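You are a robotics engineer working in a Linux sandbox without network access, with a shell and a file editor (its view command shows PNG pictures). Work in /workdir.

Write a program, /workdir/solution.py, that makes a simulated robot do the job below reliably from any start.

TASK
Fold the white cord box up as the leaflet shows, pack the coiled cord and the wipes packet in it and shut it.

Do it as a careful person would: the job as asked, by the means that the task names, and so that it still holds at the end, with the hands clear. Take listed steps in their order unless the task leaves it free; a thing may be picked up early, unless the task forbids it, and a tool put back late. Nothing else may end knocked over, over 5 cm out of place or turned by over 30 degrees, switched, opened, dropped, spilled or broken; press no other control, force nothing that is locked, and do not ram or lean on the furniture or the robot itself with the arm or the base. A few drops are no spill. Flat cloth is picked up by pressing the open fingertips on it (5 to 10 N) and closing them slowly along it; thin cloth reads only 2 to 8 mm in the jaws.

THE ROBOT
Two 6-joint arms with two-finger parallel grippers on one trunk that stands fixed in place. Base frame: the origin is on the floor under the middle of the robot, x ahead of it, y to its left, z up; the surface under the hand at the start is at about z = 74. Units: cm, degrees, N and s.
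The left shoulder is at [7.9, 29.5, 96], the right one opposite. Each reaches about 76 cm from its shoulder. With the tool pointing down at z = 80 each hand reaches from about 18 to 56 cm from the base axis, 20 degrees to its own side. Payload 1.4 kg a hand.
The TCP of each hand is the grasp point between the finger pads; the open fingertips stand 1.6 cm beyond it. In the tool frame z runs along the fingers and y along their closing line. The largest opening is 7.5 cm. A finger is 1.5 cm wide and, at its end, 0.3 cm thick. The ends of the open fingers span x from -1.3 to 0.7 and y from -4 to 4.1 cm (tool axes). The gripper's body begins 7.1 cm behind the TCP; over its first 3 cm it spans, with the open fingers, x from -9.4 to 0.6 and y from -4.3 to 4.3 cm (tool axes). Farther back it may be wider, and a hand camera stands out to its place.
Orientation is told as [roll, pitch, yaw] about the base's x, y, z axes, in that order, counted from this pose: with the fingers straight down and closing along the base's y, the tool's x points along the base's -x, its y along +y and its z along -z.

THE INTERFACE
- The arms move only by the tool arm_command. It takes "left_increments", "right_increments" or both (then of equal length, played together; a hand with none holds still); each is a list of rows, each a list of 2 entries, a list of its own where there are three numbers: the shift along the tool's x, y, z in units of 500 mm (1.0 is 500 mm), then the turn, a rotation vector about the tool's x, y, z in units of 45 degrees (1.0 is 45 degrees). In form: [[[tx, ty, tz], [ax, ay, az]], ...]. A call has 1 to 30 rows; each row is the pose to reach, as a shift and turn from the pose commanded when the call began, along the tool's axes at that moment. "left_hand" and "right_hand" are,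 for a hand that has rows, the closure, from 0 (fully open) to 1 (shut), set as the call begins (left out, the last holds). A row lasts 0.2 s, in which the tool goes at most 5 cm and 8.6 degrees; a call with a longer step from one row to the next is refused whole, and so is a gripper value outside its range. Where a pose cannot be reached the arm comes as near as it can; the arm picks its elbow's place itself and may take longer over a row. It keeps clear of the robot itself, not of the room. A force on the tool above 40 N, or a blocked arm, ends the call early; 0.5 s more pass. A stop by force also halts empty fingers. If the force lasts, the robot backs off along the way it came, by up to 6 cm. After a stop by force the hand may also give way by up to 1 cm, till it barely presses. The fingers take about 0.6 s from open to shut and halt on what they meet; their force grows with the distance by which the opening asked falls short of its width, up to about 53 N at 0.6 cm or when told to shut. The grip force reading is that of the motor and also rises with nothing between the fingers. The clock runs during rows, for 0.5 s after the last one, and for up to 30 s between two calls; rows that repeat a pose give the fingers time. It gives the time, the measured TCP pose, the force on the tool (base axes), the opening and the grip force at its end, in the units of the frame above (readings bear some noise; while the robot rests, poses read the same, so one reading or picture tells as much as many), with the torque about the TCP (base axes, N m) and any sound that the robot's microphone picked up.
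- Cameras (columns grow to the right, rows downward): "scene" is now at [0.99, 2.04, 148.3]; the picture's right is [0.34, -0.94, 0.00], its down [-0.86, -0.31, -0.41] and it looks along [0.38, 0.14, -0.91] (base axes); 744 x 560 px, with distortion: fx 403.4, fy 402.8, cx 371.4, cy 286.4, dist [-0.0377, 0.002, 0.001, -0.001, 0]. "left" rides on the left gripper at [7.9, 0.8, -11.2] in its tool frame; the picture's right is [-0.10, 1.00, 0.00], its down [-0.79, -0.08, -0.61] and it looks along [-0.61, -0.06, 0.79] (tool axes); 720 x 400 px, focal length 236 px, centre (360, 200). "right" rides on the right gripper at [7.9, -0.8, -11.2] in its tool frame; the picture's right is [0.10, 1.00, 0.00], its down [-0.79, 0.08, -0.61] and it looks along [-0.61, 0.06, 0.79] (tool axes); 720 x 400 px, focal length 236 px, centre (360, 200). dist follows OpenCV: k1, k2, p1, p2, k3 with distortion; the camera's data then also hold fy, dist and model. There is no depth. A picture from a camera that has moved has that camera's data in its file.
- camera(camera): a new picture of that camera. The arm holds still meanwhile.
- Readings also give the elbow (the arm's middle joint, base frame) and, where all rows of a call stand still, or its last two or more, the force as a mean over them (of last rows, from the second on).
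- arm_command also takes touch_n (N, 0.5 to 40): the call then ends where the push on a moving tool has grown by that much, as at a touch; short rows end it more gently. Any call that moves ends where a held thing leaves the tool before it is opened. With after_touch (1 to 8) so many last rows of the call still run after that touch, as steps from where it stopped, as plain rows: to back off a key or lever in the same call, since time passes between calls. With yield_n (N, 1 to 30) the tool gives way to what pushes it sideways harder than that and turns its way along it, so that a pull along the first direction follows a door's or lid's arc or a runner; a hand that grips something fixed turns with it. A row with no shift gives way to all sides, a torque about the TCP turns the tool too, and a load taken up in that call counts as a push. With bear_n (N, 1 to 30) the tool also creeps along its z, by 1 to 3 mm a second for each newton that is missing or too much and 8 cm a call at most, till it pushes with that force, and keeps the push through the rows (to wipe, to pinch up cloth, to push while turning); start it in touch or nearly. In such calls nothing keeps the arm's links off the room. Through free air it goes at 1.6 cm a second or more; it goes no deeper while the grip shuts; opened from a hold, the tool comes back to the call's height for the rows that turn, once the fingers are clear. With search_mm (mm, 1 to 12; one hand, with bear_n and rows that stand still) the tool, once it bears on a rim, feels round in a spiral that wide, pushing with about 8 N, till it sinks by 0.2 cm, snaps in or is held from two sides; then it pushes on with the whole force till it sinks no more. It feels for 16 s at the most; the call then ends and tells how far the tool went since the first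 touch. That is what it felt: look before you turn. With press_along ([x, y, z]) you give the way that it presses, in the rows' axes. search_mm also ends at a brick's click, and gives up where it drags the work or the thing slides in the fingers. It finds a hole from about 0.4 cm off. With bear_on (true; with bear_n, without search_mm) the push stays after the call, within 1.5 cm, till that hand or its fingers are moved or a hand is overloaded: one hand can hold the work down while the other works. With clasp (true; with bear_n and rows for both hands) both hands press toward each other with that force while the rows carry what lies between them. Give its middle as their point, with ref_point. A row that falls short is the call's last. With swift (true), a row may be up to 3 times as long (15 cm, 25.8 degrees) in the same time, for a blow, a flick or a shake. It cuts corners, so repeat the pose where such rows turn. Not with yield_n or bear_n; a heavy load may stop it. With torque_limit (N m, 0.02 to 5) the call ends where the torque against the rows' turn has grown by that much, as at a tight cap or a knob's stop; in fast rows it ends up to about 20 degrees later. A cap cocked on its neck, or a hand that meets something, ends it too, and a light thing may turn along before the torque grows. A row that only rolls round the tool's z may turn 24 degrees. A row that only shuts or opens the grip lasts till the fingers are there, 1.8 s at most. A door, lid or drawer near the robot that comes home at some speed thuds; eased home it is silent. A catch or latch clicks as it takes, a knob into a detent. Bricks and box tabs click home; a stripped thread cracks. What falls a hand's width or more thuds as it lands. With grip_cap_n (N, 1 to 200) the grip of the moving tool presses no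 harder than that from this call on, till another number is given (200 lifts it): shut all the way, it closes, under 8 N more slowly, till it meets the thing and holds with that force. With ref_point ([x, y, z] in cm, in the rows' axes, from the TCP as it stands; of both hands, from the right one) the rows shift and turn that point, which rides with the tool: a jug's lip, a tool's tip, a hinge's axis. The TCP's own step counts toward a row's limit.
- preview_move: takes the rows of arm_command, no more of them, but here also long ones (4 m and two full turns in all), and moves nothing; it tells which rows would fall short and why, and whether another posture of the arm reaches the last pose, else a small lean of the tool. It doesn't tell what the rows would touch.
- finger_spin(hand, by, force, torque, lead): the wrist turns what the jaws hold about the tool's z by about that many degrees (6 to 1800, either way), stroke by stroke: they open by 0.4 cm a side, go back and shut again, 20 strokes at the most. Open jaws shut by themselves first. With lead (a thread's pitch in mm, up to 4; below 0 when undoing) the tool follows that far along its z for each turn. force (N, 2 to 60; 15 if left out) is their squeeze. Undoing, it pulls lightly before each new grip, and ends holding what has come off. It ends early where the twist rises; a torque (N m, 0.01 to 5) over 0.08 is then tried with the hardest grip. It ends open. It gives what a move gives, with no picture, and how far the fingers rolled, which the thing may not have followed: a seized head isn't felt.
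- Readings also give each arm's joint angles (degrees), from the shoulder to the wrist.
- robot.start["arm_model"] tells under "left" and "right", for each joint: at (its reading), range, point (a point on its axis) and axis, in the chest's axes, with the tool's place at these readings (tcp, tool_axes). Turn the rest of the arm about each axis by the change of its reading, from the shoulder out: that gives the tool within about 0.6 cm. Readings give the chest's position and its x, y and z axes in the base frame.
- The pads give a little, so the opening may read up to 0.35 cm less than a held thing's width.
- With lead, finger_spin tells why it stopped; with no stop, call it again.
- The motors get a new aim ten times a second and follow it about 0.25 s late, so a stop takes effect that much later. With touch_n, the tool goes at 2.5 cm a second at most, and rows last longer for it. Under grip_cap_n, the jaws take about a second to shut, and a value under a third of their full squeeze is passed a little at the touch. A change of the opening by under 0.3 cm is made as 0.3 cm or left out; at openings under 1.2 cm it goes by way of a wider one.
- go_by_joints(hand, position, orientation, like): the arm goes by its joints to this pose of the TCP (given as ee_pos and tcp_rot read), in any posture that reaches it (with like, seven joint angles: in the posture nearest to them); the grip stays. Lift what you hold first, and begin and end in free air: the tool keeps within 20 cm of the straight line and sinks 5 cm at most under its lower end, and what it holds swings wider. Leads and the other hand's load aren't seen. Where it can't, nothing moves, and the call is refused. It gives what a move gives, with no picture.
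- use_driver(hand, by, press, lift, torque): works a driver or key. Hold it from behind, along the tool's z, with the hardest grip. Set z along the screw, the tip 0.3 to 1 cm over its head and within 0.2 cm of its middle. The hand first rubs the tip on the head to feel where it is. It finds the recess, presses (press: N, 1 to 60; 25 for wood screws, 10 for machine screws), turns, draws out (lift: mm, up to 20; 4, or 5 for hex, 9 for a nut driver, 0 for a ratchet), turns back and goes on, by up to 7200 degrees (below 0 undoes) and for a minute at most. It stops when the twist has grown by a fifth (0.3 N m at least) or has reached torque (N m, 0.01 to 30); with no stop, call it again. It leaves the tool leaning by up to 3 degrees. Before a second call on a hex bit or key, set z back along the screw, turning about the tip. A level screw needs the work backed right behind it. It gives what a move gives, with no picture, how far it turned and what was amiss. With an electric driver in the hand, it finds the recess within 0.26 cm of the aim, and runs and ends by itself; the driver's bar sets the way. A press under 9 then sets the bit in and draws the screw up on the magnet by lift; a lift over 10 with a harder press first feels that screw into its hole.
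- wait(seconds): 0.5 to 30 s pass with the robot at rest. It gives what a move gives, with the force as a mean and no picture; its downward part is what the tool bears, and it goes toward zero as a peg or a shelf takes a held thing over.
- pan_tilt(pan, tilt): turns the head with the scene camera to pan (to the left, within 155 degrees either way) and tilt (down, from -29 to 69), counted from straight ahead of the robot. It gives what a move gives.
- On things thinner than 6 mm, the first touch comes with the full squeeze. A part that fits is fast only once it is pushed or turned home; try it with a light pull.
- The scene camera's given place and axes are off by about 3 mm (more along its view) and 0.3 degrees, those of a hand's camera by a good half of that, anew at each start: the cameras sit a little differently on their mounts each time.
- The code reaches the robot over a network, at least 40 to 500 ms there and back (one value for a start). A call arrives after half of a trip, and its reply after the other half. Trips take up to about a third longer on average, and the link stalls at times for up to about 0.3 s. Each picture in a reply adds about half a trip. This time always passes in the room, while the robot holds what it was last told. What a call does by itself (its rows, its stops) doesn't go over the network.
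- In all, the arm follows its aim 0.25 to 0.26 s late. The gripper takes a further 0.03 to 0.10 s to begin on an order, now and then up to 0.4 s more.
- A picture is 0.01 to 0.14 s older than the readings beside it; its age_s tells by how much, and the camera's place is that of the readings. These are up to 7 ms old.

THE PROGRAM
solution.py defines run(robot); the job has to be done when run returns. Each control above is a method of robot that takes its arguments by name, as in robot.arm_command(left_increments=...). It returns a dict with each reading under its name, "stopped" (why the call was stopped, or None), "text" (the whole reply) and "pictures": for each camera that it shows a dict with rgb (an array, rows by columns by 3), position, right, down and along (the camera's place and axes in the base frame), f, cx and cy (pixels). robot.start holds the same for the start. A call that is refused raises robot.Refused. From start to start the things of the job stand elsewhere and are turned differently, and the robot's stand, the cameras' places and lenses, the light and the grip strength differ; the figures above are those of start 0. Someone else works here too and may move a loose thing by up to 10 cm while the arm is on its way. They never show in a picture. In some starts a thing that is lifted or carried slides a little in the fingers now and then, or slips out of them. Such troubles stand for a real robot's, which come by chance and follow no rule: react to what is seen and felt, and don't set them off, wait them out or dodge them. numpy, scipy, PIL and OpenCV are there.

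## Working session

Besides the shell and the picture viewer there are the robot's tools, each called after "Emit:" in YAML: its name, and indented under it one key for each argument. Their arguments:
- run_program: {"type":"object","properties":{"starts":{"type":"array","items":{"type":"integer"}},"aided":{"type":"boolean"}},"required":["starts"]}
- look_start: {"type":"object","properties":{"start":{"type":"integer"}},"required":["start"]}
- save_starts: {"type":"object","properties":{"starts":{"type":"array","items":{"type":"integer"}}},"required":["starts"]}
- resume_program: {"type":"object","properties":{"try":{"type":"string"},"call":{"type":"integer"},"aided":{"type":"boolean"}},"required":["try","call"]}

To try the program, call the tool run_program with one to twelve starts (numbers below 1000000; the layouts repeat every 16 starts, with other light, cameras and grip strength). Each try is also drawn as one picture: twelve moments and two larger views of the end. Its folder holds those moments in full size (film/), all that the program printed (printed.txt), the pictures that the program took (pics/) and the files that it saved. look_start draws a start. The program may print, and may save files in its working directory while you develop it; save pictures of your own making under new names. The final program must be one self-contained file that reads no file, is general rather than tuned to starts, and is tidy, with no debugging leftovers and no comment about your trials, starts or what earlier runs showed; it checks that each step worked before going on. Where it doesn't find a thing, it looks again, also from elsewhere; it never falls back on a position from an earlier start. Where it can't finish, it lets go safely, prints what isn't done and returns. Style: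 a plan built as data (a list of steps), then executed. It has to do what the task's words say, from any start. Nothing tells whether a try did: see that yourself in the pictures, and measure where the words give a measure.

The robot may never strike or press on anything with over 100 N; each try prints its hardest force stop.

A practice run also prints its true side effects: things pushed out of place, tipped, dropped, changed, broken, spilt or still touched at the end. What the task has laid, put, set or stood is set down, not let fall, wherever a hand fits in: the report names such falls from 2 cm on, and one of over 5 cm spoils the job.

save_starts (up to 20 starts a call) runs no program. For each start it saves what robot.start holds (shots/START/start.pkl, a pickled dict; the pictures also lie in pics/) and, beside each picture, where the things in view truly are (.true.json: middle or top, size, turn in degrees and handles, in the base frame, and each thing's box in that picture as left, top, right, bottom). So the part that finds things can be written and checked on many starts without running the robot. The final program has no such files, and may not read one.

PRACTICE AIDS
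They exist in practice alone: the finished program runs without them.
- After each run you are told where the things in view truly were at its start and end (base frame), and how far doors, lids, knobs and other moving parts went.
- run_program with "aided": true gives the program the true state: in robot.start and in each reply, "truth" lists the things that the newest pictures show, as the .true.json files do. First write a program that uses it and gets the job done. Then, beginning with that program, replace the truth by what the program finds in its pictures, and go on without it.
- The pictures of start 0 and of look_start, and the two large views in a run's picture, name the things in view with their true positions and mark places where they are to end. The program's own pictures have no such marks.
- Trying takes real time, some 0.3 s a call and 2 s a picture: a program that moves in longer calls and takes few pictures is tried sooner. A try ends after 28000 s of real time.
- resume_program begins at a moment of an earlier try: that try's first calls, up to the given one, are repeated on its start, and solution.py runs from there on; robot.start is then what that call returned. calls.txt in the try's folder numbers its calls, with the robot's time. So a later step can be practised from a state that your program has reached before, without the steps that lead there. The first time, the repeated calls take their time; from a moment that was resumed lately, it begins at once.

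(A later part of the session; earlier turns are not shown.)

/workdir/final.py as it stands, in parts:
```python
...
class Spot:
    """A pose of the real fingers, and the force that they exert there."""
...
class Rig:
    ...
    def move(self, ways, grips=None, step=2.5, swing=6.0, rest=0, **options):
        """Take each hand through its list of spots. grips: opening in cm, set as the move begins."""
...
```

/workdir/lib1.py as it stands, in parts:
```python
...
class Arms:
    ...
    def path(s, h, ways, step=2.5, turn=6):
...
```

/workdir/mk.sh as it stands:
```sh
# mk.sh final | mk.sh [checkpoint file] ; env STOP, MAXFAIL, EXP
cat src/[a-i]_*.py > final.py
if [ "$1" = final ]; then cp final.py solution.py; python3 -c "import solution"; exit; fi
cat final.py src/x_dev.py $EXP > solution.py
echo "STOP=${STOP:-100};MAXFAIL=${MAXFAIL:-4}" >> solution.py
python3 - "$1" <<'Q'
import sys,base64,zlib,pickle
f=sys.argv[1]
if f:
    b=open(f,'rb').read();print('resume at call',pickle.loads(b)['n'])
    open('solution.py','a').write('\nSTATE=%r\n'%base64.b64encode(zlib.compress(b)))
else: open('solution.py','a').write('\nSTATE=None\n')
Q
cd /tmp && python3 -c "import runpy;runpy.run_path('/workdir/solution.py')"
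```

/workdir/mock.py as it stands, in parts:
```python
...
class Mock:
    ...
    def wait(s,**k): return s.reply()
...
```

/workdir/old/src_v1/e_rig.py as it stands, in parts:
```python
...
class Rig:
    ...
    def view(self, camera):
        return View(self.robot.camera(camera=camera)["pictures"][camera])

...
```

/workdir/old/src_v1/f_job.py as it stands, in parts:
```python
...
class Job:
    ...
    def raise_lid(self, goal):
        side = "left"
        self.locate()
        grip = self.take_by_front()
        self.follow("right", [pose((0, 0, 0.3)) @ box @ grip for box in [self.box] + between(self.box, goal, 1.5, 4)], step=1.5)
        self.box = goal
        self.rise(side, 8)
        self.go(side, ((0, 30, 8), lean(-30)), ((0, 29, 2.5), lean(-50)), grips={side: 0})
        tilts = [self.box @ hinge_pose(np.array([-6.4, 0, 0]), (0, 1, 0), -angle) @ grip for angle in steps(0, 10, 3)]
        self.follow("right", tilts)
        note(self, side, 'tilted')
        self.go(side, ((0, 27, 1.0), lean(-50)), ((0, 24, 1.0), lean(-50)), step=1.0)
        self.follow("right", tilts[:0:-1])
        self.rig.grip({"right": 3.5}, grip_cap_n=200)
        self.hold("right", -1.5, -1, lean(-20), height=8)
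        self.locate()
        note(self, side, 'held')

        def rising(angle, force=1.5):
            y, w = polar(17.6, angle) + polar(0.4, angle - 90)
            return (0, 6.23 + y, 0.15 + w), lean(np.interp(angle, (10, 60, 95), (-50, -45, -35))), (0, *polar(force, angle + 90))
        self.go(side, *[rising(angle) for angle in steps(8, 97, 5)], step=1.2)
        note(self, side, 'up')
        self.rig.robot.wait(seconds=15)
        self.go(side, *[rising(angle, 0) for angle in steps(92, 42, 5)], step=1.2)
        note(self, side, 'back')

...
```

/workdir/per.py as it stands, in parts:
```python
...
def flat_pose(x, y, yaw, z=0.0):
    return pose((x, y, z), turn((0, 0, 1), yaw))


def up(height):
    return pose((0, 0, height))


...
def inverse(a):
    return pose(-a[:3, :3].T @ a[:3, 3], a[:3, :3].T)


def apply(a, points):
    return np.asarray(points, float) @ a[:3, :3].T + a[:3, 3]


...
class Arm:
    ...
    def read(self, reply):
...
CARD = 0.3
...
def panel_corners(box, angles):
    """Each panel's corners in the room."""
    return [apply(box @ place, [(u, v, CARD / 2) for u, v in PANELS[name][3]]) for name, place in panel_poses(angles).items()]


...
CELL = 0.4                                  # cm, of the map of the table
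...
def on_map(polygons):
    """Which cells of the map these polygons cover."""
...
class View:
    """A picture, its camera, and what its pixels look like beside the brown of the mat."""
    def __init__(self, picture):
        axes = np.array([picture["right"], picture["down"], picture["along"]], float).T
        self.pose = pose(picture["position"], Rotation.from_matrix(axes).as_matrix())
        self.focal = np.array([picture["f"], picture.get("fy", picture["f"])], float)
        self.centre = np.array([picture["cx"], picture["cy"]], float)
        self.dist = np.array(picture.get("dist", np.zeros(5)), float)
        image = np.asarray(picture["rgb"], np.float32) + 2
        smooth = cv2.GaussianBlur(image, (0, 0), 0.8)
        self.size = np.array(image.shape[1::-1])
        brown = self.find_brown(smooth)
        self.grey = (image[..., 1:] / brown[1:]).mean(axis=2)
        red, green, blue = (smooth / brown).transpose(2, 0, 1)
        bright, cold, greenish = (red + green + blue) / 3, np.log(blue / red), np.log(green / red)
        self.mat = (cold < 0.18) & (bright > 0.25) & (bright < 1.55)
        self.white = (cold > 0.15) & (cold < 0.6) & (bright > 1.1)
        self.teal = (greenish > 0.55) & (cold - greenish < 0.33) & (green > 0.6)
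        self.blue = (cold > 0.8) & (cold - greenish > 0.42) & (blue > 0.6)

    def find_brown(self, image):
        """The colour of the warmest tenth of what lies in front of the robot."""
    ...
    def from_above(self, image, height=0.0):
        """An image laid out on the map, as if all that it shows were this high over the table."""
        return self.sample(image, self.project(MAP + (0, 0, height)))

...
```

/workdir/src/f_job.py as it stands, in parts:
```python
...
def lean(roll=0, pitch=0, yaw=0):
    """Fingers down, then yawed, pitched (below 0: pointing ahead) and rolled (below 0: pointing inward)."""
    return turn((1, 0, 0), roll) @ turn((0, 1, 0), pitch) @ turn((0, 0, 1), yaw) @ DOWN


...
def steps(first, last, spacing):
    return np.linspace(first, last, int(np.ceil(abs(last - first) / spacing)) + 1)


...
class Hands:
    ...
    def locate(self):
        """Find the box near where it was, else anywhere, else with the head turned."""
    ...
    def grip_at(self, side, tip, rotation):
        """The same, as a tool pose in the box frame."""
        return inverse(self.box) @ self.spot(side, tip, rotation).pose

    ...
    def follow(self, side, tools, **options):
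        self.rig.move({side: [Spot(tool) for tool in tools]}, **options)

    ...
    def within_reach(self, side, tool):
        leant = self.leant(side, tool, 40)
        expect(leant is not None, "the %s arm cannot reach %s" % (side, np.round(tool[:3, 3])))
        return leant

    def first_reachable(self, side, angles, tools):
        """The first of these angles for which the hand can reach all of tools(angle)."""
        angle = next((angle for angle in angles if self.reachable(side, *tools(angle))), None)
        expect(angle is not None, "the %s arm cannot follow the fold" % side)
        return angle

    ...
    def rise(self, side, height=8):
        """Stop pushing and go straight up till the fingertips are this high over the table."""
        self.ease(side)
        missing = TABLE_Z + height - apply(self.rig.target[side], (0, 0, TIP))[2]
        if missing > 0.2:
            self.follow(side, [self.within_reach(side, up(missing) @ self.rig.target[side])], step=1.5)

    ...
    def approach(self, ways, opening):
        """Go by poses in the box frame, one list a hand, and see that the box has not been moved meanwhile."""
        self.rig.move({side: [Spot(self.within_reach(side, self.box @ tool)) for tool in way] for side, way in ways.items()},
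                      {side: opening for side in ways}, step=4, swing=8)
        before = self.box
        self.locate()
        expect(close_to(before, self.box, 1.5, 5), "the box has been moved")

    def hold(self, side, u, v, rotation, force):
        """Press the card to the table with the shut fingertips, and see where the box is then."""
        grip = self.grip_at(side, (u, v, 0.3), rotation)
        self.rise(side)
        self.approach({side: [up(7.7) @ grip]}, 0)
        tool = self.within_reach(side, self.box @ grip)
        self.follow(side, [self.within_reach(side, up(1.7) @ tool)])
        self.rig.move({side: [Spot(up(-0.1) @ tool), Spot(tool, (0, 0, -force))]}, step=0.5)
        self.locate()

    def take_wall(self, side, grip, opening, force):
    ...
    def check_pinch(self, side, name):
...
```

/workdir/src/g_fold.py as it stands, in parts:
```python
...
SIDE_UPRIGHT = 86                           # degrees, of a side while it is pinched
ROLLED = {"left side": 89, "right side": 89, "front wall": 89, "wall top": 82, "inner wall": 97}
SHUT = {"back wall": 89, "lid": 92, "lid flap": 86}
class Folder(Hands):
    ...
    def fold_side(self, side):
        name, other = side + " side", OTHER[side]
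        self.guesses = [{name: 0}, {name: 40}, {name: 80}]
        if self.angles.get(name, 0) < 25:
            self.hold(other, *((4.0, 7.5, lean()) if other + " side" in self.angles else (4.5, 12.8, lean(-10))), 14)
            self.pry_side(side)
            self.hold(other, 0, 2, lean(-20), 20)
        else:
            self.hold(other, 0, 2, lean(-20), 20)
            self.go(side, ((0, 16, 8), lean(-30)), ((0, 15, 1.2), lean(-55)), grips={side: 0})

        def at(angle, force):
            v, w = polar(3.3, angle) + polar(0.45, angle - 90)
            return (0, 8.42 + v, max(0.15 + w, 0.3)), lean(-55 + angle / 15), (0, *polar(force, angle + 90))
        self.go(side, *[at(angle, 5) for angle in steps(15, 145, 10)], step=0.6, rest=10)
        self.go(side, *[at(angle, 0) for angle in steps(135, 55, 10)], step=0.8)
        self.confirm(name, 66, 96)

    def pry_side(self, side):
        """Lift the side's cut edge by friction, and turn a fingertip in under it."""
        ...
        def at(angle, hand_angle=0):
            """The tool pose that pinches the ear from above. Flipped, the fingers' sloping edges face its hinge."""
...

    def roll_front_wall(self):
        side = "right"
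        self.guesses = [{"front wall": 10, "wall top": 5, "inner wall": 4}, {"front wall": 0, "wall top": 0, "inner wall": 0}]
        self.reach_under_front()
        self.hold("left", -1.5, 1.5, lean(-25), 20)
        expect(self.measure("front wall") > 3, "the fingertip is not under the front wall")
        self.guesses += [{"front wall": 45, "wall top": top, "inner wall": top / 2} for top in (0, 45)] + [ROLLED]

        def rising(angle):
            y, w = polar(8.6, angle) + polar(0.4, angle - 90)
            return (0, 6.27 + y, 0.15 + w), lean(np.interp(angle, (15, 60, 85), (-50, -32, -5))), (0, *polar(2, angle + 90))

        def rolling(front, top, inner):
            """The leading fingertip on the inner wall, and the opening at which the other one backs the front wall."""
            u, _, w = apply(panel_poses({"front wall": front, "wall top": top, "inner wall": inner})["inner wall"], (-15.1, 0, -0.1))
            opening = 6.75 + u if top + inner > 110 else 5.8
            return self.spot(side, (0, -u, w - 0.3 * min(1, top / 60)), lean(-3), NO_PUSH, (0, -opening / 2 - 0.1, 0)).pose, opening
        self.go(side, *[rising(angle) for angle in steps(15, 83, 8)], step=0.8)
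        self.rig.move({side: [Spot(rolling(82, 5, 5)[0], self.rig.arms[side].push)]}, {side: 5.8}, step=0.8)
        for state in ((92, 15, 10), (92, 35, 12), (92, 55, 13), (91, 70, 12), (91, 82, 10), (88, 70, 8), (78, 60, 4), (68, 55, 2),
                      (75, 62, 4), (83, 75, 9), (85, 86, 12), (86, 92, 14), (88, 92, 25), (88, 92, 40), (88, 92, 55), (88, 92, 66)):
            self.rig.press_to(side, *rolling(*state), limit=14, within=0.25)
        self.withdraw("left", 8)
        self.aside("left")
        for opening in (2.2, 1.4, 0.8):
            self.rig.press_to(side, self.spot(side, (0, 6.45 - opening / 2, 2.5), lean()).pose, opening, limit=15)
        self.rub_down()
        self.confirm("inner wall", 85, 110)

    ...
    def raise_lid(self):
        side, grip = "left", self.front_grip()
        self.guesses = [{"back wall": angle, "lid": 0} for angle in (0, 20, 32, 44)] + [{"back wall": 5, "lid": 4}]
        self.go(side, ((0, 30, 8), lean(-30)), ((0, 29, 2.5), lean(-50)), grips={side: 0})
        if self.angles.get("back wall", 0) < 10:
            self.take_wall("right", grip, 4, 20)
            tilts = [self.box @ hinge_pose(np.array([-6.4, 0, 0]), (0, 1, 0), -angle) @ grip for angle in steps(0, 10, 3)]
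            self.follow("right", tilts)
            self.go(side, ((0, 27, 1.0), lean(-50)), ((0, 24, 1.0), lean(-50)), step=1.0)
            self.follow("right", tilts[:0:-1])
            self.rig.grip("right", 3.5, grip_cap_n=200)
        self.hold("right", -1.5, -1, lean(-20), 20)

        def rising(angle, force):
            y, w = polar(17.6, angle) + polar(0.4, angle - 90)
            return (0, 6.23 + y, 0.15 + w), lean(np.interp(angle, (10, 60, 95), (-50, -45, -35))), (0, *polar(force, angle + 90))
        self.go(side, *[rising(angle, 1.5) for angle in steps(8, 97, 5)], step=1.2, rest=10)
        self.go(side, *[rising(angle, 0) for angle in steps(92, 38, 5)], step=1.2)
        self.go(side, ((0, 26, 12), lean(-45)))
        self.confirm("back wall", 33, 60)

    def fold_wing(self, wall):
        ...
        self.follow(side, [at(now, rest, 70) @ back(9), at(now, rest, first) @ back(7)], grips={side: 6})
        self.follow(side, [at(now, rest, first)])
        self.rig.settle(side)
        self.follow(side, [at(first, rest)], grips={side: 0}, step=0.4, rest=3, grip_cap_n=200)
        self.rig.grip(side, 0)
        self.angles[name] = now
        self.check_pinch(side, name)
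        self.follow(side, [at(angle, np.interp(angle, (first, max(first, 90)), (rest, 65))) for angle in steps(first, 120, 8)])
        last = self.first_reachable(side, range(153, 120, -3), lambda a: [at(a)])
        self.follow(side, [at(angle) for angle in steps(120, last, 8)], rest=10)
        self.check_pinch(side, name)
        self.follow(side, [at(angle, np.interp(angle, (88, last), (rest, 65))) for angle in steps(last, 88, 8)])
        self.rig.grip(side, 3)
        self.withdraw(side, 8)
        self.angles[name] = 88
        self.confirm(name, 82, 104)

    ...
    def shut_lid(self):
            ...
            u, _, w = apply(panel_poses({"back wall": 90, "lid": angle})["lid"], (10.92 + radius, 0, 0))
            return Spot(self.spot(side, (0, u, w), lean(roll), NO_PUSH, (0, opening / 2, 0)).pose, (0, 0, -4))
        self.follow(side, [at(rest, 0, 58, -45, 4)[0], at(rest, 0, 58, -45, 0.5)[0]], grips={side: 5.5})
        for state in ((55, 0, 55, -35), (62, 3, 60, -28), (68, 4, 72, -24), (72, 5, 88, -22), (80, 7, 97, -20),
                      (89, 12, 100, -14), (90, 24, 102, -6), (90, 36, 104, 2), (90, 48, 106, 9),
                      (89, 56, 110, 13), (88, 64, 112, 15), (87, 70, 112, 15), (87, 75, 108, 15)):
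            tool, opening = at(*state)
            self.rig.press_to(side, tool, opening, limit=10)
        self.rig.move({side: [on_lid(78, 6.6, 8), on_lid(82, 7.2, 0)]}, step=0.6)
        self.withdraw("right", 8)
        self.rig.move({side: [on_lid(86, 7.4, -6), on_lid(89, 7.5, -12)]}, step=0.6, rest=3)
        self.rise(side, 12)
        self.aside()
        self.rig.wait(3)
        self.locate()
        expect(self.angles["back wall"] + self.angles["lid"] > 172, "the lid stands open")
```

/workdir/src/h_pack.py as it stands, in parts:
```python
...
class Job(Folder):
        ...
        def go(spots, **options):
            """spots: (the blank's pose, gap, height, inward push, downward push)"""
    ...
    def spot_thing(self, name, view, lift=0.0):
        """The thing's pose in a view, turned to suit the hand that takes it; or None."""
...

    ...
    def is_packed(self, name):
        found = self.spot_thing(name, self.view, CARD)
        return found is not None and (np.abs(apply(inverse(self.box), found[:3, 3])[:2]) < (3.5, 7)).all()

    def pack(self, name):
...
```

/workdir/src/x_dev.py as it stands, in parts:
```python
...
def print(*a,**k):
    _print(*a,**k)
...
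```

```bash
cd /workdir; sed -n 328,490p runs/058_start4/log.txt | sed 's/C(46.*//; s/roll_front_wall/roll/; s/ Lb[0-9]*//g; s/ Rb[0-9]*//g; s/ y8[0-9]\.[0-9] t0//; s/| 3[0-9]\.[0-9] -*[0-9]\.[0-9] 74\.[12]//' | awk 'NR<30 || NR%2==0' | cut -c1-150
```

```text
==== step 11 roll the front wall over the ears call 324 t 794
325 LOC 32.1 -1.1 y86.9 Ls74 Rs76 Lf88 Rf83 ||   
326 roll:1072>reach_under_front:1060  r(1.8 19.3 2.2) e(-0.2 0.3 -0.3) p(0 0 0) w0.00 | Ls76 Rs76 Lf86 Rf83 
327 reach_under_front:1062>take_wall>approach:944  l(8.5 1.9 8.1) e(-0.1 -0.1 0.0) p(0 0 0) w3.50 | Ls76 Rs76 Lf86 Rf83 
328 LOC 32.1 -1.1 y86.9 Ls75 Rs76 Lf88 Rf83 || Ls76 Rs76 Lf86 Rf83  W(52.3 -21.9 74.8 y180 t0)
329 roll:1072>reach_under_front>take_wall:963  l(8.1 2.2 2.1) e(-0.5 0.2 0.0) p(0 0 0) w3.50 | Ls76 Rs76 Lf86 Rf83 
330 roll:1072>reach_under_front>take_wall:964  l(8.8 1.9 2.0) e(0.2 -0.1 -0.1) p(0 0 0) w3.50 | Ls76 Rs76 Lf86 Rf83 
331 roll:1072>reach_under_front>take_wall:964  l(8.7 1.9 2.3) e(0.2 -0.1 0.1) p(0 0 0) w3.50 | Ls76 Rs76 Lf86 Rf83 
332 roll:1072>reach_under_front>take_wall:964  l(8.5 2.1 2.1) e(-0.1 0.1 -0.1) p(0 0 0) w3.50 | Ls76 Rs76 Lf86 Rf83 
333 roll:1072>reach_under_front>take_wall:965  l(8.3 2.2 2.1) e(-0.2 0.2 -0.0) p(0 0 0) w0.20 | Ls76 Rs86 Lf86 Rf83 
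334 roll:1072>reach_under_front:1064  l(6.7 2.2 6.4) e(-0.7 0.2 -0.3) p(0 0 0) w0.20 | Ls76 Rs86 Lf86 Rf83 | 30.2 -0.7 76.6 y86.4 t13
335 roll:1072>reach_under_front:1065  r(1.7 14.3 1.0) e(-0.3 0.3 -0.0) p(0 0 0) w0.00 | Ls76 Rs88 Lf86 Rf83 F2 | 30.6 -0.5 76.6 y87.0 t13
336 roll:1072>reach_under_front:1066  l(8.6 2.4 3.3) e(0.3 0.4 -0.0) p(0 0 0) w0.20 | Ls76 Rs86 Lf86 Rf83 F9 T5 I4 | 31.7 -0.6 74.8 y86.5 t4
337 roll:1072>reach_under_front:1067  l(8.6 2.3 3.3) e(0.2 0.3 0.0) p(0 0 0) w3.00 | Ls76 Rs76 Lf86 Rf83 F2 T2 I2 B2 D2 | 31.6 -0.2 75.1 y86.5 t5
338 roll:1073>hold>rise:927  l(8.8 2.1 7.8) e(0.5 0.1 -0.2) p(0 0 0) w3.00 | Ls76 Rs76 Lf86 Rf83 F2 T2 I2 B2 D2 | 31.6 -0.2 75.1 y86.6 t5
339 roll:1073>hold>approach:944  l(-1.6 1.8 7.8) e(-0.1 0.3 -0.2) p(0 0 0) w0.00 | Ls76 Rs76 Lf86 Rf83 F2 T2 I2 B2 D2 | 31.5 -0.1 75.0 y86.4 t5
340 LOC 32.4 -0.5 y87.0 Ls69 Rs71 Lf99 Rf95 F12 T0 I-1 || Ls76 Rs76 Lf86 Rf83 F2 T2 I2 B2 D2 | 31.5 -0.1 75.0 y86.4 t5 
341 roll:1073>hold:956  l(-2.1 1.9 1.8) e(-0.6 0.4 -0.2) p(0 0 0) w0.00 | Ls76 Rs76 Lf86 Rf83 F2 T2 I2 B2 D2 | 31.5 -0.1 75.0 y86.5 t5
342 roll:1073>hold:957  l(-1.9 2.1 -0.1) e(-0.4 0.6 -0.4) p(0 0 -20) w0.00 | Ls76 Rs77 Lf86 Rf83 F10 T5 I4 
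343 LOC 32.1 -0.3 y86.3 Ls70 Rs77 Lf87 Rf96 F11 T3 I3 || Ls76 Rs77 Lf86 Rf83 F10 T5 I4  W(52.3 -21.9 74.8 y180 t0)
344 roll:1086  r(0.3 6.8 8.8) e(0.3 -0.9 0.2) p(-0 -2 0) w0.00 | Ls75 Rs77 Lf87 Rf87 F81 T7 I6 
345 roll:1087  r(0.2 9.3 9.0) e(0.2 -0.7 0.2) p(-0 -2 0) w5.76 | Ls75 Rs77 Lf92 Rf88 F86 T6 I5 
346 roll:1090  r(0.1 7.4 8.6) e(0.1 -0.2 0.2) p(-0 -2 0) w5.74 | Ls75 Rs77 Lf105 Rf108 F94 T10 I8 
347 roll:1090  r(0.1 7.4 8.6) e(0.1 -0.2 0.2) p(-0 -2 -0) w5.74 | Ls75 Rs77 Lf105 Rf109 F94 T10 I8 
348 roll:1090  r(0.1 7.5 8.5) e(0.1 -0.1 0.1) p(-0 -2 -1) w5.76 | Ls75 Rs77 Lf105 Rf109 F94 T10 I8 
349 roll:1090  r(0.1 6.3 7.8) e(0.1 0.1 0.3) p(-0 -2 -1) w5.74 | Ls74 Rs77 Lf118 Rf128 F96 T20 I13 
350 roll:1090  r(-0.0 6.0 7.5) e(-0.0 -0.3 -0.0) p(-0 -2 -4) w5.76 | Ls73 Rs77 Lf120 Rf133 F97 T25 I13 
351 roll:1090  r(0.0 6.1 7.5) e(0.0 -0.2 -0.0) p(0 -2 -3) w5.76 | Ls72 Rs77 Lf119 Rf133 F97 T26 I13 
352 roll:1090  r(0.0 5.3 6.4) e(0.0 -0.1 0.2) p(0 -2 -3) w5.74 | Ls72 Rs77 Lf119 Rf136 F97 T45 I12 
353 roll:1090  r(-0.0 5.1 6.0) e(-0.0 -0.1 0.7) p(0 -2 -3) w5.74 | Ls73 Rs77 Lf124 Rf138 F98 T50 I13 
355 roll:1090  r(-0.0 5.0 5.6) e(-0.0 -0.2 0.3) p(0 -3 -9) w5.74 | Ls75 Rs77 Lf128 Rf138 F98 T55 I13 
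357 roll:1090  r(-0.0 5.0 5.4) e(-0.0 -0.2 0.1) p(0 -3 -11) w5.74 | Ls76 Rs77 Lf130 Rf136 F98 T57 I13 
359 roll:1090  r(-0.0 4.9 5.2) e(-0.0 -0.1 0.7) p(1 -3 -14) w5.72 | Ls77 Rs77 Lf131 Rf136 F97 T60 I13 
361 roll:1090  r(-0.1 4.9 5.2) e(-0.1 -0.2 0.6) p(0 -2 -14) w5.72 | Ls78 Rs77 Lf133 Rf134 F97 T61 I13 
363 roll:1090  r(0.1 5.2 5.3) e(0.1 -0.4 -0.5) p(0 -2 -14) w5.76 | Ls78 Rs78 Lf133 Rf135 F97 T63 I12 
365 roll:1090  r(0.1 5.4 5.5) e(0.1 -0.2 -0.3) p(1 0 -9) w5.76 | Ls78 Rs78 Lf132 Rf131 F96 T64 I11 
367 roll:1090  r(0.0 8.1 6.2) e(0.0 0.9 -0.9) p(1 1 -8) w5.76 | Ls75 Rs78 Lf96 Rf94 F82 T60 I6 
369 roll:1090  r(-0.1 7.5 6.9) e(-0.1 0.3 -0.2) p(-0 -1 -1) w5.76 | Ls75 Rs78 Lf97 Rf95 F88 T43 I3 
371 roll:1090  r(-0.3 8.6 7.8) e(-0.3 -0.3 0.1) p(-0 -1 -0) w5.76 | Ls75 Rs78 Lf92 Rf87 F77 T41 I3 
373 roll:1090  r(-0.2 7.5 7.2) e(-0.2 -0.0 0.1) p(0 -1 -0) w5.76 | Ls75 Rs78 Lf93 Rf92 F86 T43 I2 
375 roll:1090  r(-0.2 5.9 5.9) e(-0.2 -0.0 0.2) p(0 -1 -3) w5.76 | Ls80 Rs80 Lf110 Rf109 F93 T59 I8 
377 roll:1090  r(-0.2 5.7 5.4) e(-0.2 0.2 0.8) p(1 -2 -4) w5.74 | Ls82 Rs82 Lf112 Rf111 F93 T64 I13 
379 roll:1090  r(-0.2 5.7 5.0) e(-0.2 0.2 0.4) p(1 -4 -13) w5.72 | Ls84 Rs84 Lf114 Rf112 F92 T67 I16 
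381 roll:1090  r(-0.2 5.7 4.9) e(-0.2 0.2 0.3) p(1 -3 -14) w5.72 | Ls86 Rs86 Lf114 Rf113 F92 T71 I17 
383 roll:1090  r(-0.2 5.8 4.7) e(-0.2 0.2 0.7) p(1 -3 -14) w5.72 | Ls87 Rs87 Lf114 Rf113 F92 T73 I17 
385 roll:1090  r(-0.2 5.7 4.6) e(-0.2 0.2 0.6) p(1 -3 -14) w5.72 | Ls88 Rs88 Lf115 Rf113 F92 T75 I17 
387 roll:1090  r(-0.2 4.9 4.4) e(-0.2 0.1 1.1) p(1 -4 -14) w4.16 | Ls91 Rs90 Lf115 Rf114 F92 T80 I17 
389 roll:1090  r(-0.2 4.9 4.3) e(-0.2 0.1 1.0) p(1 -3 -14) w4.18 | Ls92 Rs91 Lf115 Rf114 F92 T81 I17 
391 roll:1090  r(-0.2 4.9 4.3) e(-0.2 0.1 1.0) p(1 -3 -14) w4.18 | Ls92 Rs92 Lf115 Rf114 F92 T82 I17 
393 roll:1090  r(-0.3 4.7 4.1) e(-0.3 -0.2 1.6) p(1 -3 -14) w3.74 | Ls92 Rs92 Lf114 Rf114 F92 T82 I18 
395 roll:1090  r(-0.2 4.7 4.1) e(-0.2 -0.2 1.6) p(1 -3 -14) w3.74 | Ls92 Rs92 Lf114 Rf113 F92 T82 I18 
397 roll:1090  r(-0.2 4.5 4.0) e(-0.2 -0.8 2.2) p(1 -3 -14) w3.14 | Ls92 Rs92 Lf113 Rf112 F91 T82 I18 
399 roll:1090  r(-0.3 4.5 4.0) e(-0.3 -0.8 2.2) p(1 -2 -14) w3.12 | Ls92 Rs92 Lf112 Rf112 F91 T82 I19 
401 roll:1090  r(-0.3 4.5 4.0) e(-0.3 -0.8 2.1) p(1 -2 -14) w3.12 | Ls92 Rs92 Lf111 Rf111 F91 T81 I20 
403 roll:1090  r(-0.3 4.6 3.9) e(-0.3 -0.9 2.4) p(1 -2 -14) w3.02 | Ls92 Rs92 Lf110 Rf110 F91 T80 I22 
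405 roll:1090  r(-0.5 4.7 3.8) e(-0.5 -0.9 2.3) p(1 -2 -14) w2.98 | Ls92 Rs92 Lf110 Rf110 F91 T80 I24 
407 roll:1091>withdraw>ease:920  l(-1.5 1.8 0.3) e(-0.2 0.4 0.0) p(0 0 0) w0.00 | Ls92 Rs92 Lf108 Rf108 F91 T78 I27 
409 roll:1092>aside>rise:927  l(-1.2 4.8 7.9) e(0.1 0.1 -0.1) p(0 0 0) w0.00 | Ls92 Rs92 Lf107 Rf107 F91 T76 I34 
411 roll:1094  r(-0.2 5.1 1.0) e(-0.2 -0.2 -1.5) p(1 -2 -14) w2.36 | Ls90 Rs90 Lf90 Rf90 F89 T96 I64 
413 roll:1094  r(0.2 5.6 2.2) e(0.2 0.3 -0.3) p(0 0 -3) w2.32 | Ls90 Rs90 Lf90 Rf90 F89 T96 I64 B2 | 31.9 -0.7 74.8 y86.1 t3
415 roll:1094  r(-0.2 5.4 2.4) e(-0.2 0.0 -0.1) p(-0 -0 0) w2.30 | Ls90 Rs90 Lf90 Rf90 F89 T96 I64 | 31.6 -0.4 75.1 y86.3 t3
417 roll:1094  r(0.0 5.7 2.6) e(0.0 -0.1 0.1) p(0 1 1) w1.60 | Ls90 Rs90 Lf90 Rf90 F89 T78 I91 B4 D2 | 31.7 -0.3 75.0 y86.7 t6
419 roll:1094  r(-0.2 6.2 2.5) e(-0.2 0.1 0.0) p(-0 -0 1) w0.86 | Ls88 Rs88 Lf90 Rf90 F90 T71 I110 | 31.5 -0.6 75.3 y86.5 t1
421 roll:1094  r(-0.2 6.1 2.4) e(-0.2 0.1 -0.1) p(-0 -0 -0) w0.86 | Ls88 Rs88 Lf90 Rf90 F90 T70 I110 | 31.5 -0.5 75.2
423 roll:1095>rub_down:1102  r(0.1 5.8 1.9) e(0.1 -0.1 0.1) p(0 -0 1) w0.86 | Ls88 Rs88 Lf90 Rf90 F90 T70 I110 | 31.8 -0.2 74.7
425 roll:1095>rub_down:1102  r(-0.1 5.8 1.2) e(-0.1 -0.1 0.0) p(0 -0 0) w0.86 | Ls88 Rs88 Lf90 Rf90 F90 T70 I110 
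427 roll:1095>rub_down:1102  r(0.0 5.9 1.2) e(0.0 -0.0 0.6) p(0 -1 -2) w0.86 | Ls88 Rs88 Lf90 Rf90 F90 T70 I110 
429 roll:1095>rub_down:1102  r(0.1 6.0 1.1) e(0.1 0.0 0.5) p(0 -1 -8) w0.86 | Ls88 Rs88 Lf90 Rf90 F90 T70 I110 
431 roll:1095>rub_down>ease:920  r(-0.1 5.8 1.2) e(-0.1 -0.1 0.6) p(0 0 0) w0.86 | Ls88 Rs88 Lf90 Rf90 F90 T71 I110 
433 confirm:872>aside>rise:927  r(0.3 5.7 8.1) e(0.3 -0.3 0.1) p(0 0 0) w2.96 | Ls88 Rs88 Lf90 Rf90 F90 T70 I108 
435 LOC 32.3 -0.4 y86.0 Ls88 Rs88 Lf87 Rf96 F90 T82 I97 || F90 T70  
==== step 12 click the tabs home call 435 t 1008
437 LOC 32.3 -0.4 y86.0 Ls88 Rs88 Lf88 Rf95 F90 T82 I97 || Ls88 Rs88 Lf90 Rf90 F90 T70 I108  
439 click_tabs:1108>take_wall:964  r(0.1 5.9 2.7) e(0.1 -0.1 -0.3) p(0 0 0) w3.96 | Ls88 Rs88 Lf90 Rf90 F90 T70 I108 
441 click_tabs:1108>take_wall:965  r(0.1 5.9 3.2) e(0.1 -0.1 0.2) p(0 0 0) w0.86 | Ls88 Rs88 Lf90 Rf90 F90 T69 I111 
443 click_tabs:1109>rub_down:1102  r(0.1 5.8 3.0) e(0.1 -0.2 1.2) p(0 0 0) w0.86 | Ls88 Rs88 Lf90 Rf90 F90 T69 I111 
445 click_tabs:1109>rub_down:1102  r(0.1 5.8 2.8) e(0.1 -0.1 1.0) p(0 -2 -12) w0.86 | Ls88 Rs88 Lf90 Rf90 F90 T69 I111 
447 click_tabs:1109>rub_down:1102  r(0.1 5.9 2.7) e(0.1 -0.1 0.9) p(0 -2 -15) w0.86 | Ls88 Rs88 Lf90 Rf90 F90 T69 I111  y85.9 t1
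449 click_tabs:1109>rub_down:1102  r(-0.0 5.8 2.6) e(-0.0 -0.1 1.4) p(0 -3 -15) w0.86 | Ls88 Rs88 Lf90 Rf90 F90 T69 I111 
451 click_tabs:1109>rub_down:1102  r(0.0 5.8 2.6) e(0.0 -0.1 1.4) p(0 -3 -15) w0.86 | Ls88 Rs88 Lf90 Rf90 F90 T71 I109 
453 click_tabs:1109>rub_down:1102  r(-0.1 5.7 2.6) e(-0.1 -0.2 2.0) p(0 -3 -15) w0.86 | Ls88 Rs88 Lf90 Rf90 F90 T71 I109 
455 click_tabs:1109>rub_down:1102  r(-0.1 5.9 2.4) e(-0.1 -0.1 1.8) p(0 -3 -15) w0.86 | Ls88 Rs88 Lf90 Rf90 F90 T72 I108 
457 click_tabs:1109>rub_down:1102  r(-0.1 5.9 2.4) e(-0.1 -0.1 1.8) p(0 -3 -15) w0.88 | Ls88 Rs88 Lf90 Rf90 F90 T73 I107 
459 click_tabs:1109>rub_down:1104  r(-0.6 6.4 0.4) e(-0.6 0.5 -0.2) p(0 0 0) w2.98 | Ls88 Rs88 Lf90 Rf90 F90 T73 I106 
461 click_tabs:1110>aside:940  r(0.5 34.6 24.4) e(0.4 -0.0 0.0) p(0 0 0) w2.98 | Rf90 F90 T73 I106 
462 let_go:1463>aside:940  l(-4.8 35.1 24.4) e(0.0 -0.1 0.0) p(0 0 0) w0.00 r(-0.0 34.7 24.5) e(-0.1 0.0 0.1) p(0 0 0) w2.98 | Rf90 F90 T73 I106 
##   at call 462 Rf90 F90 T73 I106 
463 click_tabs:1108>take_wall>approach:944  r(-0.5 6.2 8.9) e(-0.5 0.3 -0.1) p(0 0 0) w3.98 | Ls88 Rs88 Lf90 Rf90 F90 T73 I106 
465 click_tabs:1108>take_wall:963  r(-0.8 6.2 3.1) e(-0.8 0.3 0.1) p(0 0 0) w3.98 | Ls88 Rs88 Lf90 Rf90 F90 T73 I106 
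467 click_tabs:1108>take_wall:964  r(-0.1 6.0 3.1) e(-0.1 0.1 0.1) p(0 0 0) w3.98 | Ls88 Rs88 Lf90 Rf90 F90 T73 I106 
469 click_tabs:1108>take_wall:965  r(-0.3 6.2 3.1) e(-0.3 0.2 0.1) p(0 0 0) w0.88 | Ls88 Rs88 Lf90 Rf90 F90 T74 I106 
471 click_tabs:1109>rub_down:1102  r(-0.2 6.1 2.8) e(-0.2 0.2 1.0) p(0 -1 -5) w0.88 | Ls88 Rs88 Lf90 Rf90 F90 T74 I106 
   SOUND 473 heard: click, click
474 click_tabs:1109>rub_down:1102  r(-0.2 6.0 2.6) e(-0.2 0.1 0.8) p(1 -3 -15) w0.90 | Ls89 Rs89 Lf90 Rf90 F90 T80 I101 
476 click_tabs:1109>rub_down:1104  r(-0.3 6.2 1.6) e(-0.3 0.3 -0.2) p(0 0 0) w3.00 | Ls89 Rs89 Lf90 Rf90 F90 T79 I100 
478 click_tabs:1110>aside:940  r(0.3 34.7 24.3) e(0.3 -0.1 -0.1) p(0 0 0) w3.00 | Rf90 F90 T79 I100 
```

```bash
cd /workdir; python3 - <<'E'
import re
def sub(f,a,b,n=1):
    s=open(f).read();assert s.count(a)>=1,(f,a);assert n==0 or s.count(a)==n,(f,a,s.count(a));open(f,'w').write(s.replace(a,b))
sub('src/f_job.py','''    def hold(self, side, u, v, rotation, force):
        """Press the card to the table with the shut fingertips, and see where the box is then."""
        grip = self.grip_at(side, (u, v, 0.3), rotation)
        self.rise(side)
        self.approach({side: [up(7.7) @ grip]}, 0)
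        tool = self.within_reach(side, self.box @ grip)
        self.follow(side, [self.within_reach(side, up(1.7) @ tool)])
        self.rig.move({side: [Spot(up(-0.1) @ tool), Spot(tool, (0, 0, -force))]}, step=0.5)
        self.locate()
''','''    def hold(self, side, u, v, rotation, force, inward=0):
        """Press the card to the table with the shut fingertips, and see where the box is then."""
        self.approach({side: [up(7.7) @ self.grip_at(side, (u, v, 0.3), rotation)]}, 0)
        self.hold_at_once(side, u, v, rotation, force, inward)

    def hold_at_once(self, side, u, v, rotation, force, inward=0):
        """The same without a look beforehand, for a box that lies aslant on the other hand's fingertips."""
        spot = self.spot(side, (u, v, 0.3), rotation, (0, -inward, -force))
        tool = self.within_reach(side, spot.pose)
        self.rise(side)
        self.follow(side, [self.within_reach(side, up(height) @ tool) for height in (7.7, 1.7)], grips={side: 0})
        self.rig.move({side: [Spot(up(-0.1) @ tool), Spot(tool, (0, 0, -force)), Spot(tool, spot.push)]}, step=0.5)
        self.locate()
''')
sub('src/g_fold.py','''            self.hold(other, *((4.0, 7.5, lean()) if other + " side" in self.angles else (4.5, 12.8, lean(-10))), 14)
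            self.pry_side(side)
            self.hold(other, 0, 2, lean(-20), 20)
''','''            self.hold(other, *((4.0, 7.9, lean(), 13, 3) if other + " side" in self.angles else (4.5, 12.8, lean(-10), 14)))
            self.pry_side(side)
            self.hold_at_once(other, 0, 2, lean(-20), 20)
''')
sub('src/g_fold.py','''step=0.6, rest=10)
        self.go(side, *[at(angle, 0) for angle in steps(135, 55, 10)], step=0.8)''','''step=0.6)
        self.rig.wait(CREASING)
        self.go(side, *[at(angle, 0) for angle in steps(135, 55, 10)], step=0.8)''')
sub('src/g_fold.py','''ROLLED =''','''CREASING = 12                               # seconds for which a fold is held, so that it takes a set
ROLLED =''')
sub('src/g_fold.py','''        self.hold("left", -1.5, 1.5, lean(-25), 20)''','''        self.hold_at_once("left", -1.5, 1.5, lean(-25), 20)''')
sub('src/g_fold.py','''            self.rig.grip("right", 3.5, grip_cap_n=200)
        self.hold("right", -1.5, -1, lean(-20), 20)''','''            self.rig.grip("right", 3.5, grip_cap_n=200)
        self.hold_at_once("right", -1.5, -1, lean(-20), 20)''')
sub('src/g_fold.py','''        last = self.first_reachable(side, range(153, 120, -3), lambda a: [at(a)])
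        self.follow(side, [at(angle) for angle in steps(120, last, 8)], rest=10)
        self.check_pinch(side, name)
        self.follow(side, [at(angle, np.interp(angle, (88, last), (rest, 65))) for angle in steps(last, 88, 8)])''','''        last = self.first_reachable(side, range(156, 120, -3), lambda a: [at(a)])
        self.follow(side, [at(angle) for angle in steps(120, last, 8)])
        self.rig.wait(CREASING)
        self.check_pinch(side, name)
        self.follow(side, [at(angle, np.interp(angle, (90, last), (rest, 65))) for angle in steps(last, 90, 8)])''')
sub('src/g_fold.py','''for angle in steps(8, 97, 5)], step=1.2, rest=10)
''','''for angle in steps(8, 97, 5)], step=1.2)
        self.rig.wait(CREASING)
''')
sub('src/d_see.py','''        self.blue = (cold > 0.8) & (cold - greenish > 0.42) & (blue > 0.6)
''','''        self.blue = (cold > 0.8) & (cold - greenish > 0.42) & (blue > 0.6)
        self.bluish = (cold > 0.62) & (cold - greenish > 0.33) & (blue > 0.6)
''')
sub('src/h_pack.py','''        found = self.spot_thing(name, self.view, CARD)
        return found is not None and (np.abs(apply(inverse(self.box), found[:3, 3])[:2]) < (3.5, 7)).all()
''','''        """Whether enough of the thing's colour shows over the box's floor."""
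        colour, area = (self.view.teal, 20) if name == "cord" else (self.view.bluish, 2)
        return self.view.from_above(colour, 1.8)[on_map(panel_corners(self.box, {})[:1])].sum() * CELL ** 2 > area
''')
E
cat src/[a-d]_*.py > per.py; python3 - <<'E'
import sys;sys.path.insert(0,'/workdir')
from per import *
import json
from PIL import Image
def load(f):
    d=json.load(open(f+'.json'));d['rgb']=np.array(Image.open(f+'.png').convert('RGB'));return d
for n,b in (('690',(32,2.6,88.6)),('671',(32.5,2.8,90)),('649',(32.5,2.8,90))):
    v=View(load('/workdir/runs/058_start4/pics/%s_scene'%n));m=on_map(panel_corners(flat_pose(*b,74),{})[:1])
    print([v.from_above(c,1.8)[m].sum()*CELL**2 for c in (v.teal,v.bluish,v.blue)])
E
cd /workdir; STOP=11 MAXFAIL=3 bash mk.sh; timeout 300 python3 mock.py 4 | tail -3
```

```text
[np.float32(26.419104), np.float32(7.220082), np.float32(3.1252425)]
[np.float32(26.062443), np.float32(0.0), np.float32(0.0)]
[np.float32(0.0), np.float32(0.0), np.float32(0.0)]
Traceback (most recent call last):
  File "/workdir/mock.py", line 64, in <module>
    st[2](job,*st[3:])
    ~~~~~^^^^^^^^^^^^^
  File "<string>", line 1456, in pack
  File "<string>", line 1442, in is_packed
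AttributeError: 'NoneType' object has no attribute 'teal'
```

```bash
cd /workdir; sed -i 's/(self.view.teal, 20)/(self.view.teal, 15)/' src/h_pack.py; cat mock.py; STOP=11 MAXFAIL=3 bash mk.sh
```

```text
import pickle,json,sys,time,traceback
src=open('final.py').read()
exec(src)
NEAR={1:26,6:30}
FAR=[61,74,63,67,69,67,78,69,62,63,69,64,69,64,63,69]
class Mock:
    class Refused(Exception): pass
    def __init__(s,st):
        s.start=st;s.arms={h:Arm(h,st) for h in HANDS};s.w={h:7.5 for h in HANDS};s.n=0;s.rows=0
    def reply(s):
        r={'stopped':None,'text':''};s.n+=1
        for h,a in s.arms.items():
            r[h+'_ee_pos']=a.command[:3,3];r[h+'_tcp_rot']=Rotation.from_matrix(a.command[:3,:3]@DOWN).as_euler('xyz',degrees=True)
            q=np.zeros(7);q[JOINTS]=a.q;r[h+'_joint angles']=q;r[h+'_gripper_width']=s.w[h];r[h+'_ft_force']=[0,0,0]
        return r
    def arm_command(s,**k):
        for h,a in s.arms.items():
            if h+'_increments' in k:
                c=a.command;s.rows+=len(k[h+'_increments'])
                for t,r in k[h+'_increments']:
                    a.command=c@pose(np.array(t)*50,from_rotvec(np.array(r)*45));a.q,_=a.solve(a.command,a.q,margin=0)
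            if h+'_hand' in k: s.w[h]=7.5*(1-k[h+'_hand'])
        return s.reply()
    def wait(s,**k): return s.reply()
_expect=expect
def expect(c,m):
    if 'reach' in m or 'follow' in m or 'clasp' in m: _expect(c,m)
def settle(self,*a,**k): pass
Rig.settle=settle;Rig.sight=lambda *a:True;Rig.hand_view=lambda *a:None
Rig.press_to=lambda self,side,tool,opening,limit,within=0:self.move({side:[Spot(tool)]},{side:opening})
RES={'side':80,'ear':91,'wing':88,'back wall':43}
def confirm(self,name,lo,hi):
    self.aside()
    if name=='inner wall': self.angles.update(ROLLED)
    else: self.angles[name]=RES.get(name,RES.get(name.split()[-1]))
    self.angles.setdefault('lid',0)
Hands.confirm=confirm;Hands.locate=lambda s:None;Hands.measure=lambda s,n:10
Job.spot_thing=lambda s,n,v,l=0:(lambda f:f if -85<heading(f)<95 else f@flat_pose(0,0,180))(s.lying[n])
_pd=Job.put_down
def put_down(s,name,tools,o):
    _pd(s,name,tools,o);s.lying[name]=flat_pose(*(tools[-1]@inverse(s.g))[:2,3],heading(tools[-1]@inverse(s.g)),TABLE_Z);OUT.append('%s->%s'%(name[0],s.lying[name][:2,3].round().astype(int)))
Job.put_down=put_down
_pu=Job.pick_up
def pick_up(s,*a): s.g=_pu(s,*a);return s.g
Job.pick_up=pick_up
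_cb=Job.carry_blank
def cb(s,g): _cb(s,g);OUT.append('carry->%s %.0f'%(s.box[:2,3].round().astype(int),heading(s.box)))
Job.carry_blank=cb
RIGHT={8:-20,9:-20}
for s in map(int,sys.argv[1:]) if sys.argv[1:] else range(16):
    st=pickle.load(open(f'shots/{s}/start.pkl','rb'));tr={t['name']:t for t in json.load(open(f'shots/{s}/pics/000_scene.true.json'))['things']}
    for c in HANDS: tr={**{t['name']:t for t in json.load(open(f'shots/{s}/pics/000_{c}.true.json'))['things']},**tr}
    job=Job(Mock(st));OUT=[];t0=time.time()
    job.rig.move({side: [Spot(ASIDE[side])] for side in HANDS}, step=4)
    b=tr['white cord box'];job.box=flat_pose(*b['centre'][:2],(b['yaw']+90+180)%360-180,TABLE_Z)
    job.lying={n:flat_pose(*tr[k]['centre'][:2],tr[k]['yaw'],TABLE_Z) for n,k in(('cord','coiled cord'),('wipes','wipes packet'))}
    table=job.table=Table.__new__(Table);table.near=NEAR.get(s,20);table.far=FAR[s];table.right=RIGHT.get(s,min(-24,job.lying['wipes'][1,3]-5))
    def find_mat(v): return (MAP[...,0]>table.near)&(MAP[...,0]<table.far)&(MAP[...,1]>table.right)&(MAP[...,1]<48)
    import inspect,textwrap
    a=src.index('        x = max(33, table.near + 7)');exec(textwrap.dedent(src[a:src.index('        for name in THINGS',a)]).replace('self','job'))
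    for st in PLAN[1:]:
        try:
            if st[1]: job.arrange(st[1])
            st[2](job,*st[3:])
        except Failure as e:
            OUT.append('FAIL[%s: %s @%s]'%(st[0],e,[f.lineno for f in traceback.extract_tb(e.__traceback__)][1:3]));job.let_go()
            job.angles.update(ROLLED if 'roll' in st[0] else {'back wall':43,'lid':0} if 'raise' in st[0] else {})
    print(s,job.rig.robot.n,job.rig.robot.rows,'%.0fs'%(time.time()-t0),' '.join(OUT),flush=True)
```

```bash
cd /workdir; sed -i 's/^Hands.confirm=confirm;/Job.is_packed=lambda *a:True;Hands.confirm=confirm;/' mock.py; timeout 300 python3 mock.py 4 | tail -3
```

```text
4 342 2755 4s c->[47 42] w->[ 53 -20] carry->[33  0] -0 c->[36  4] w->[28  3]
```

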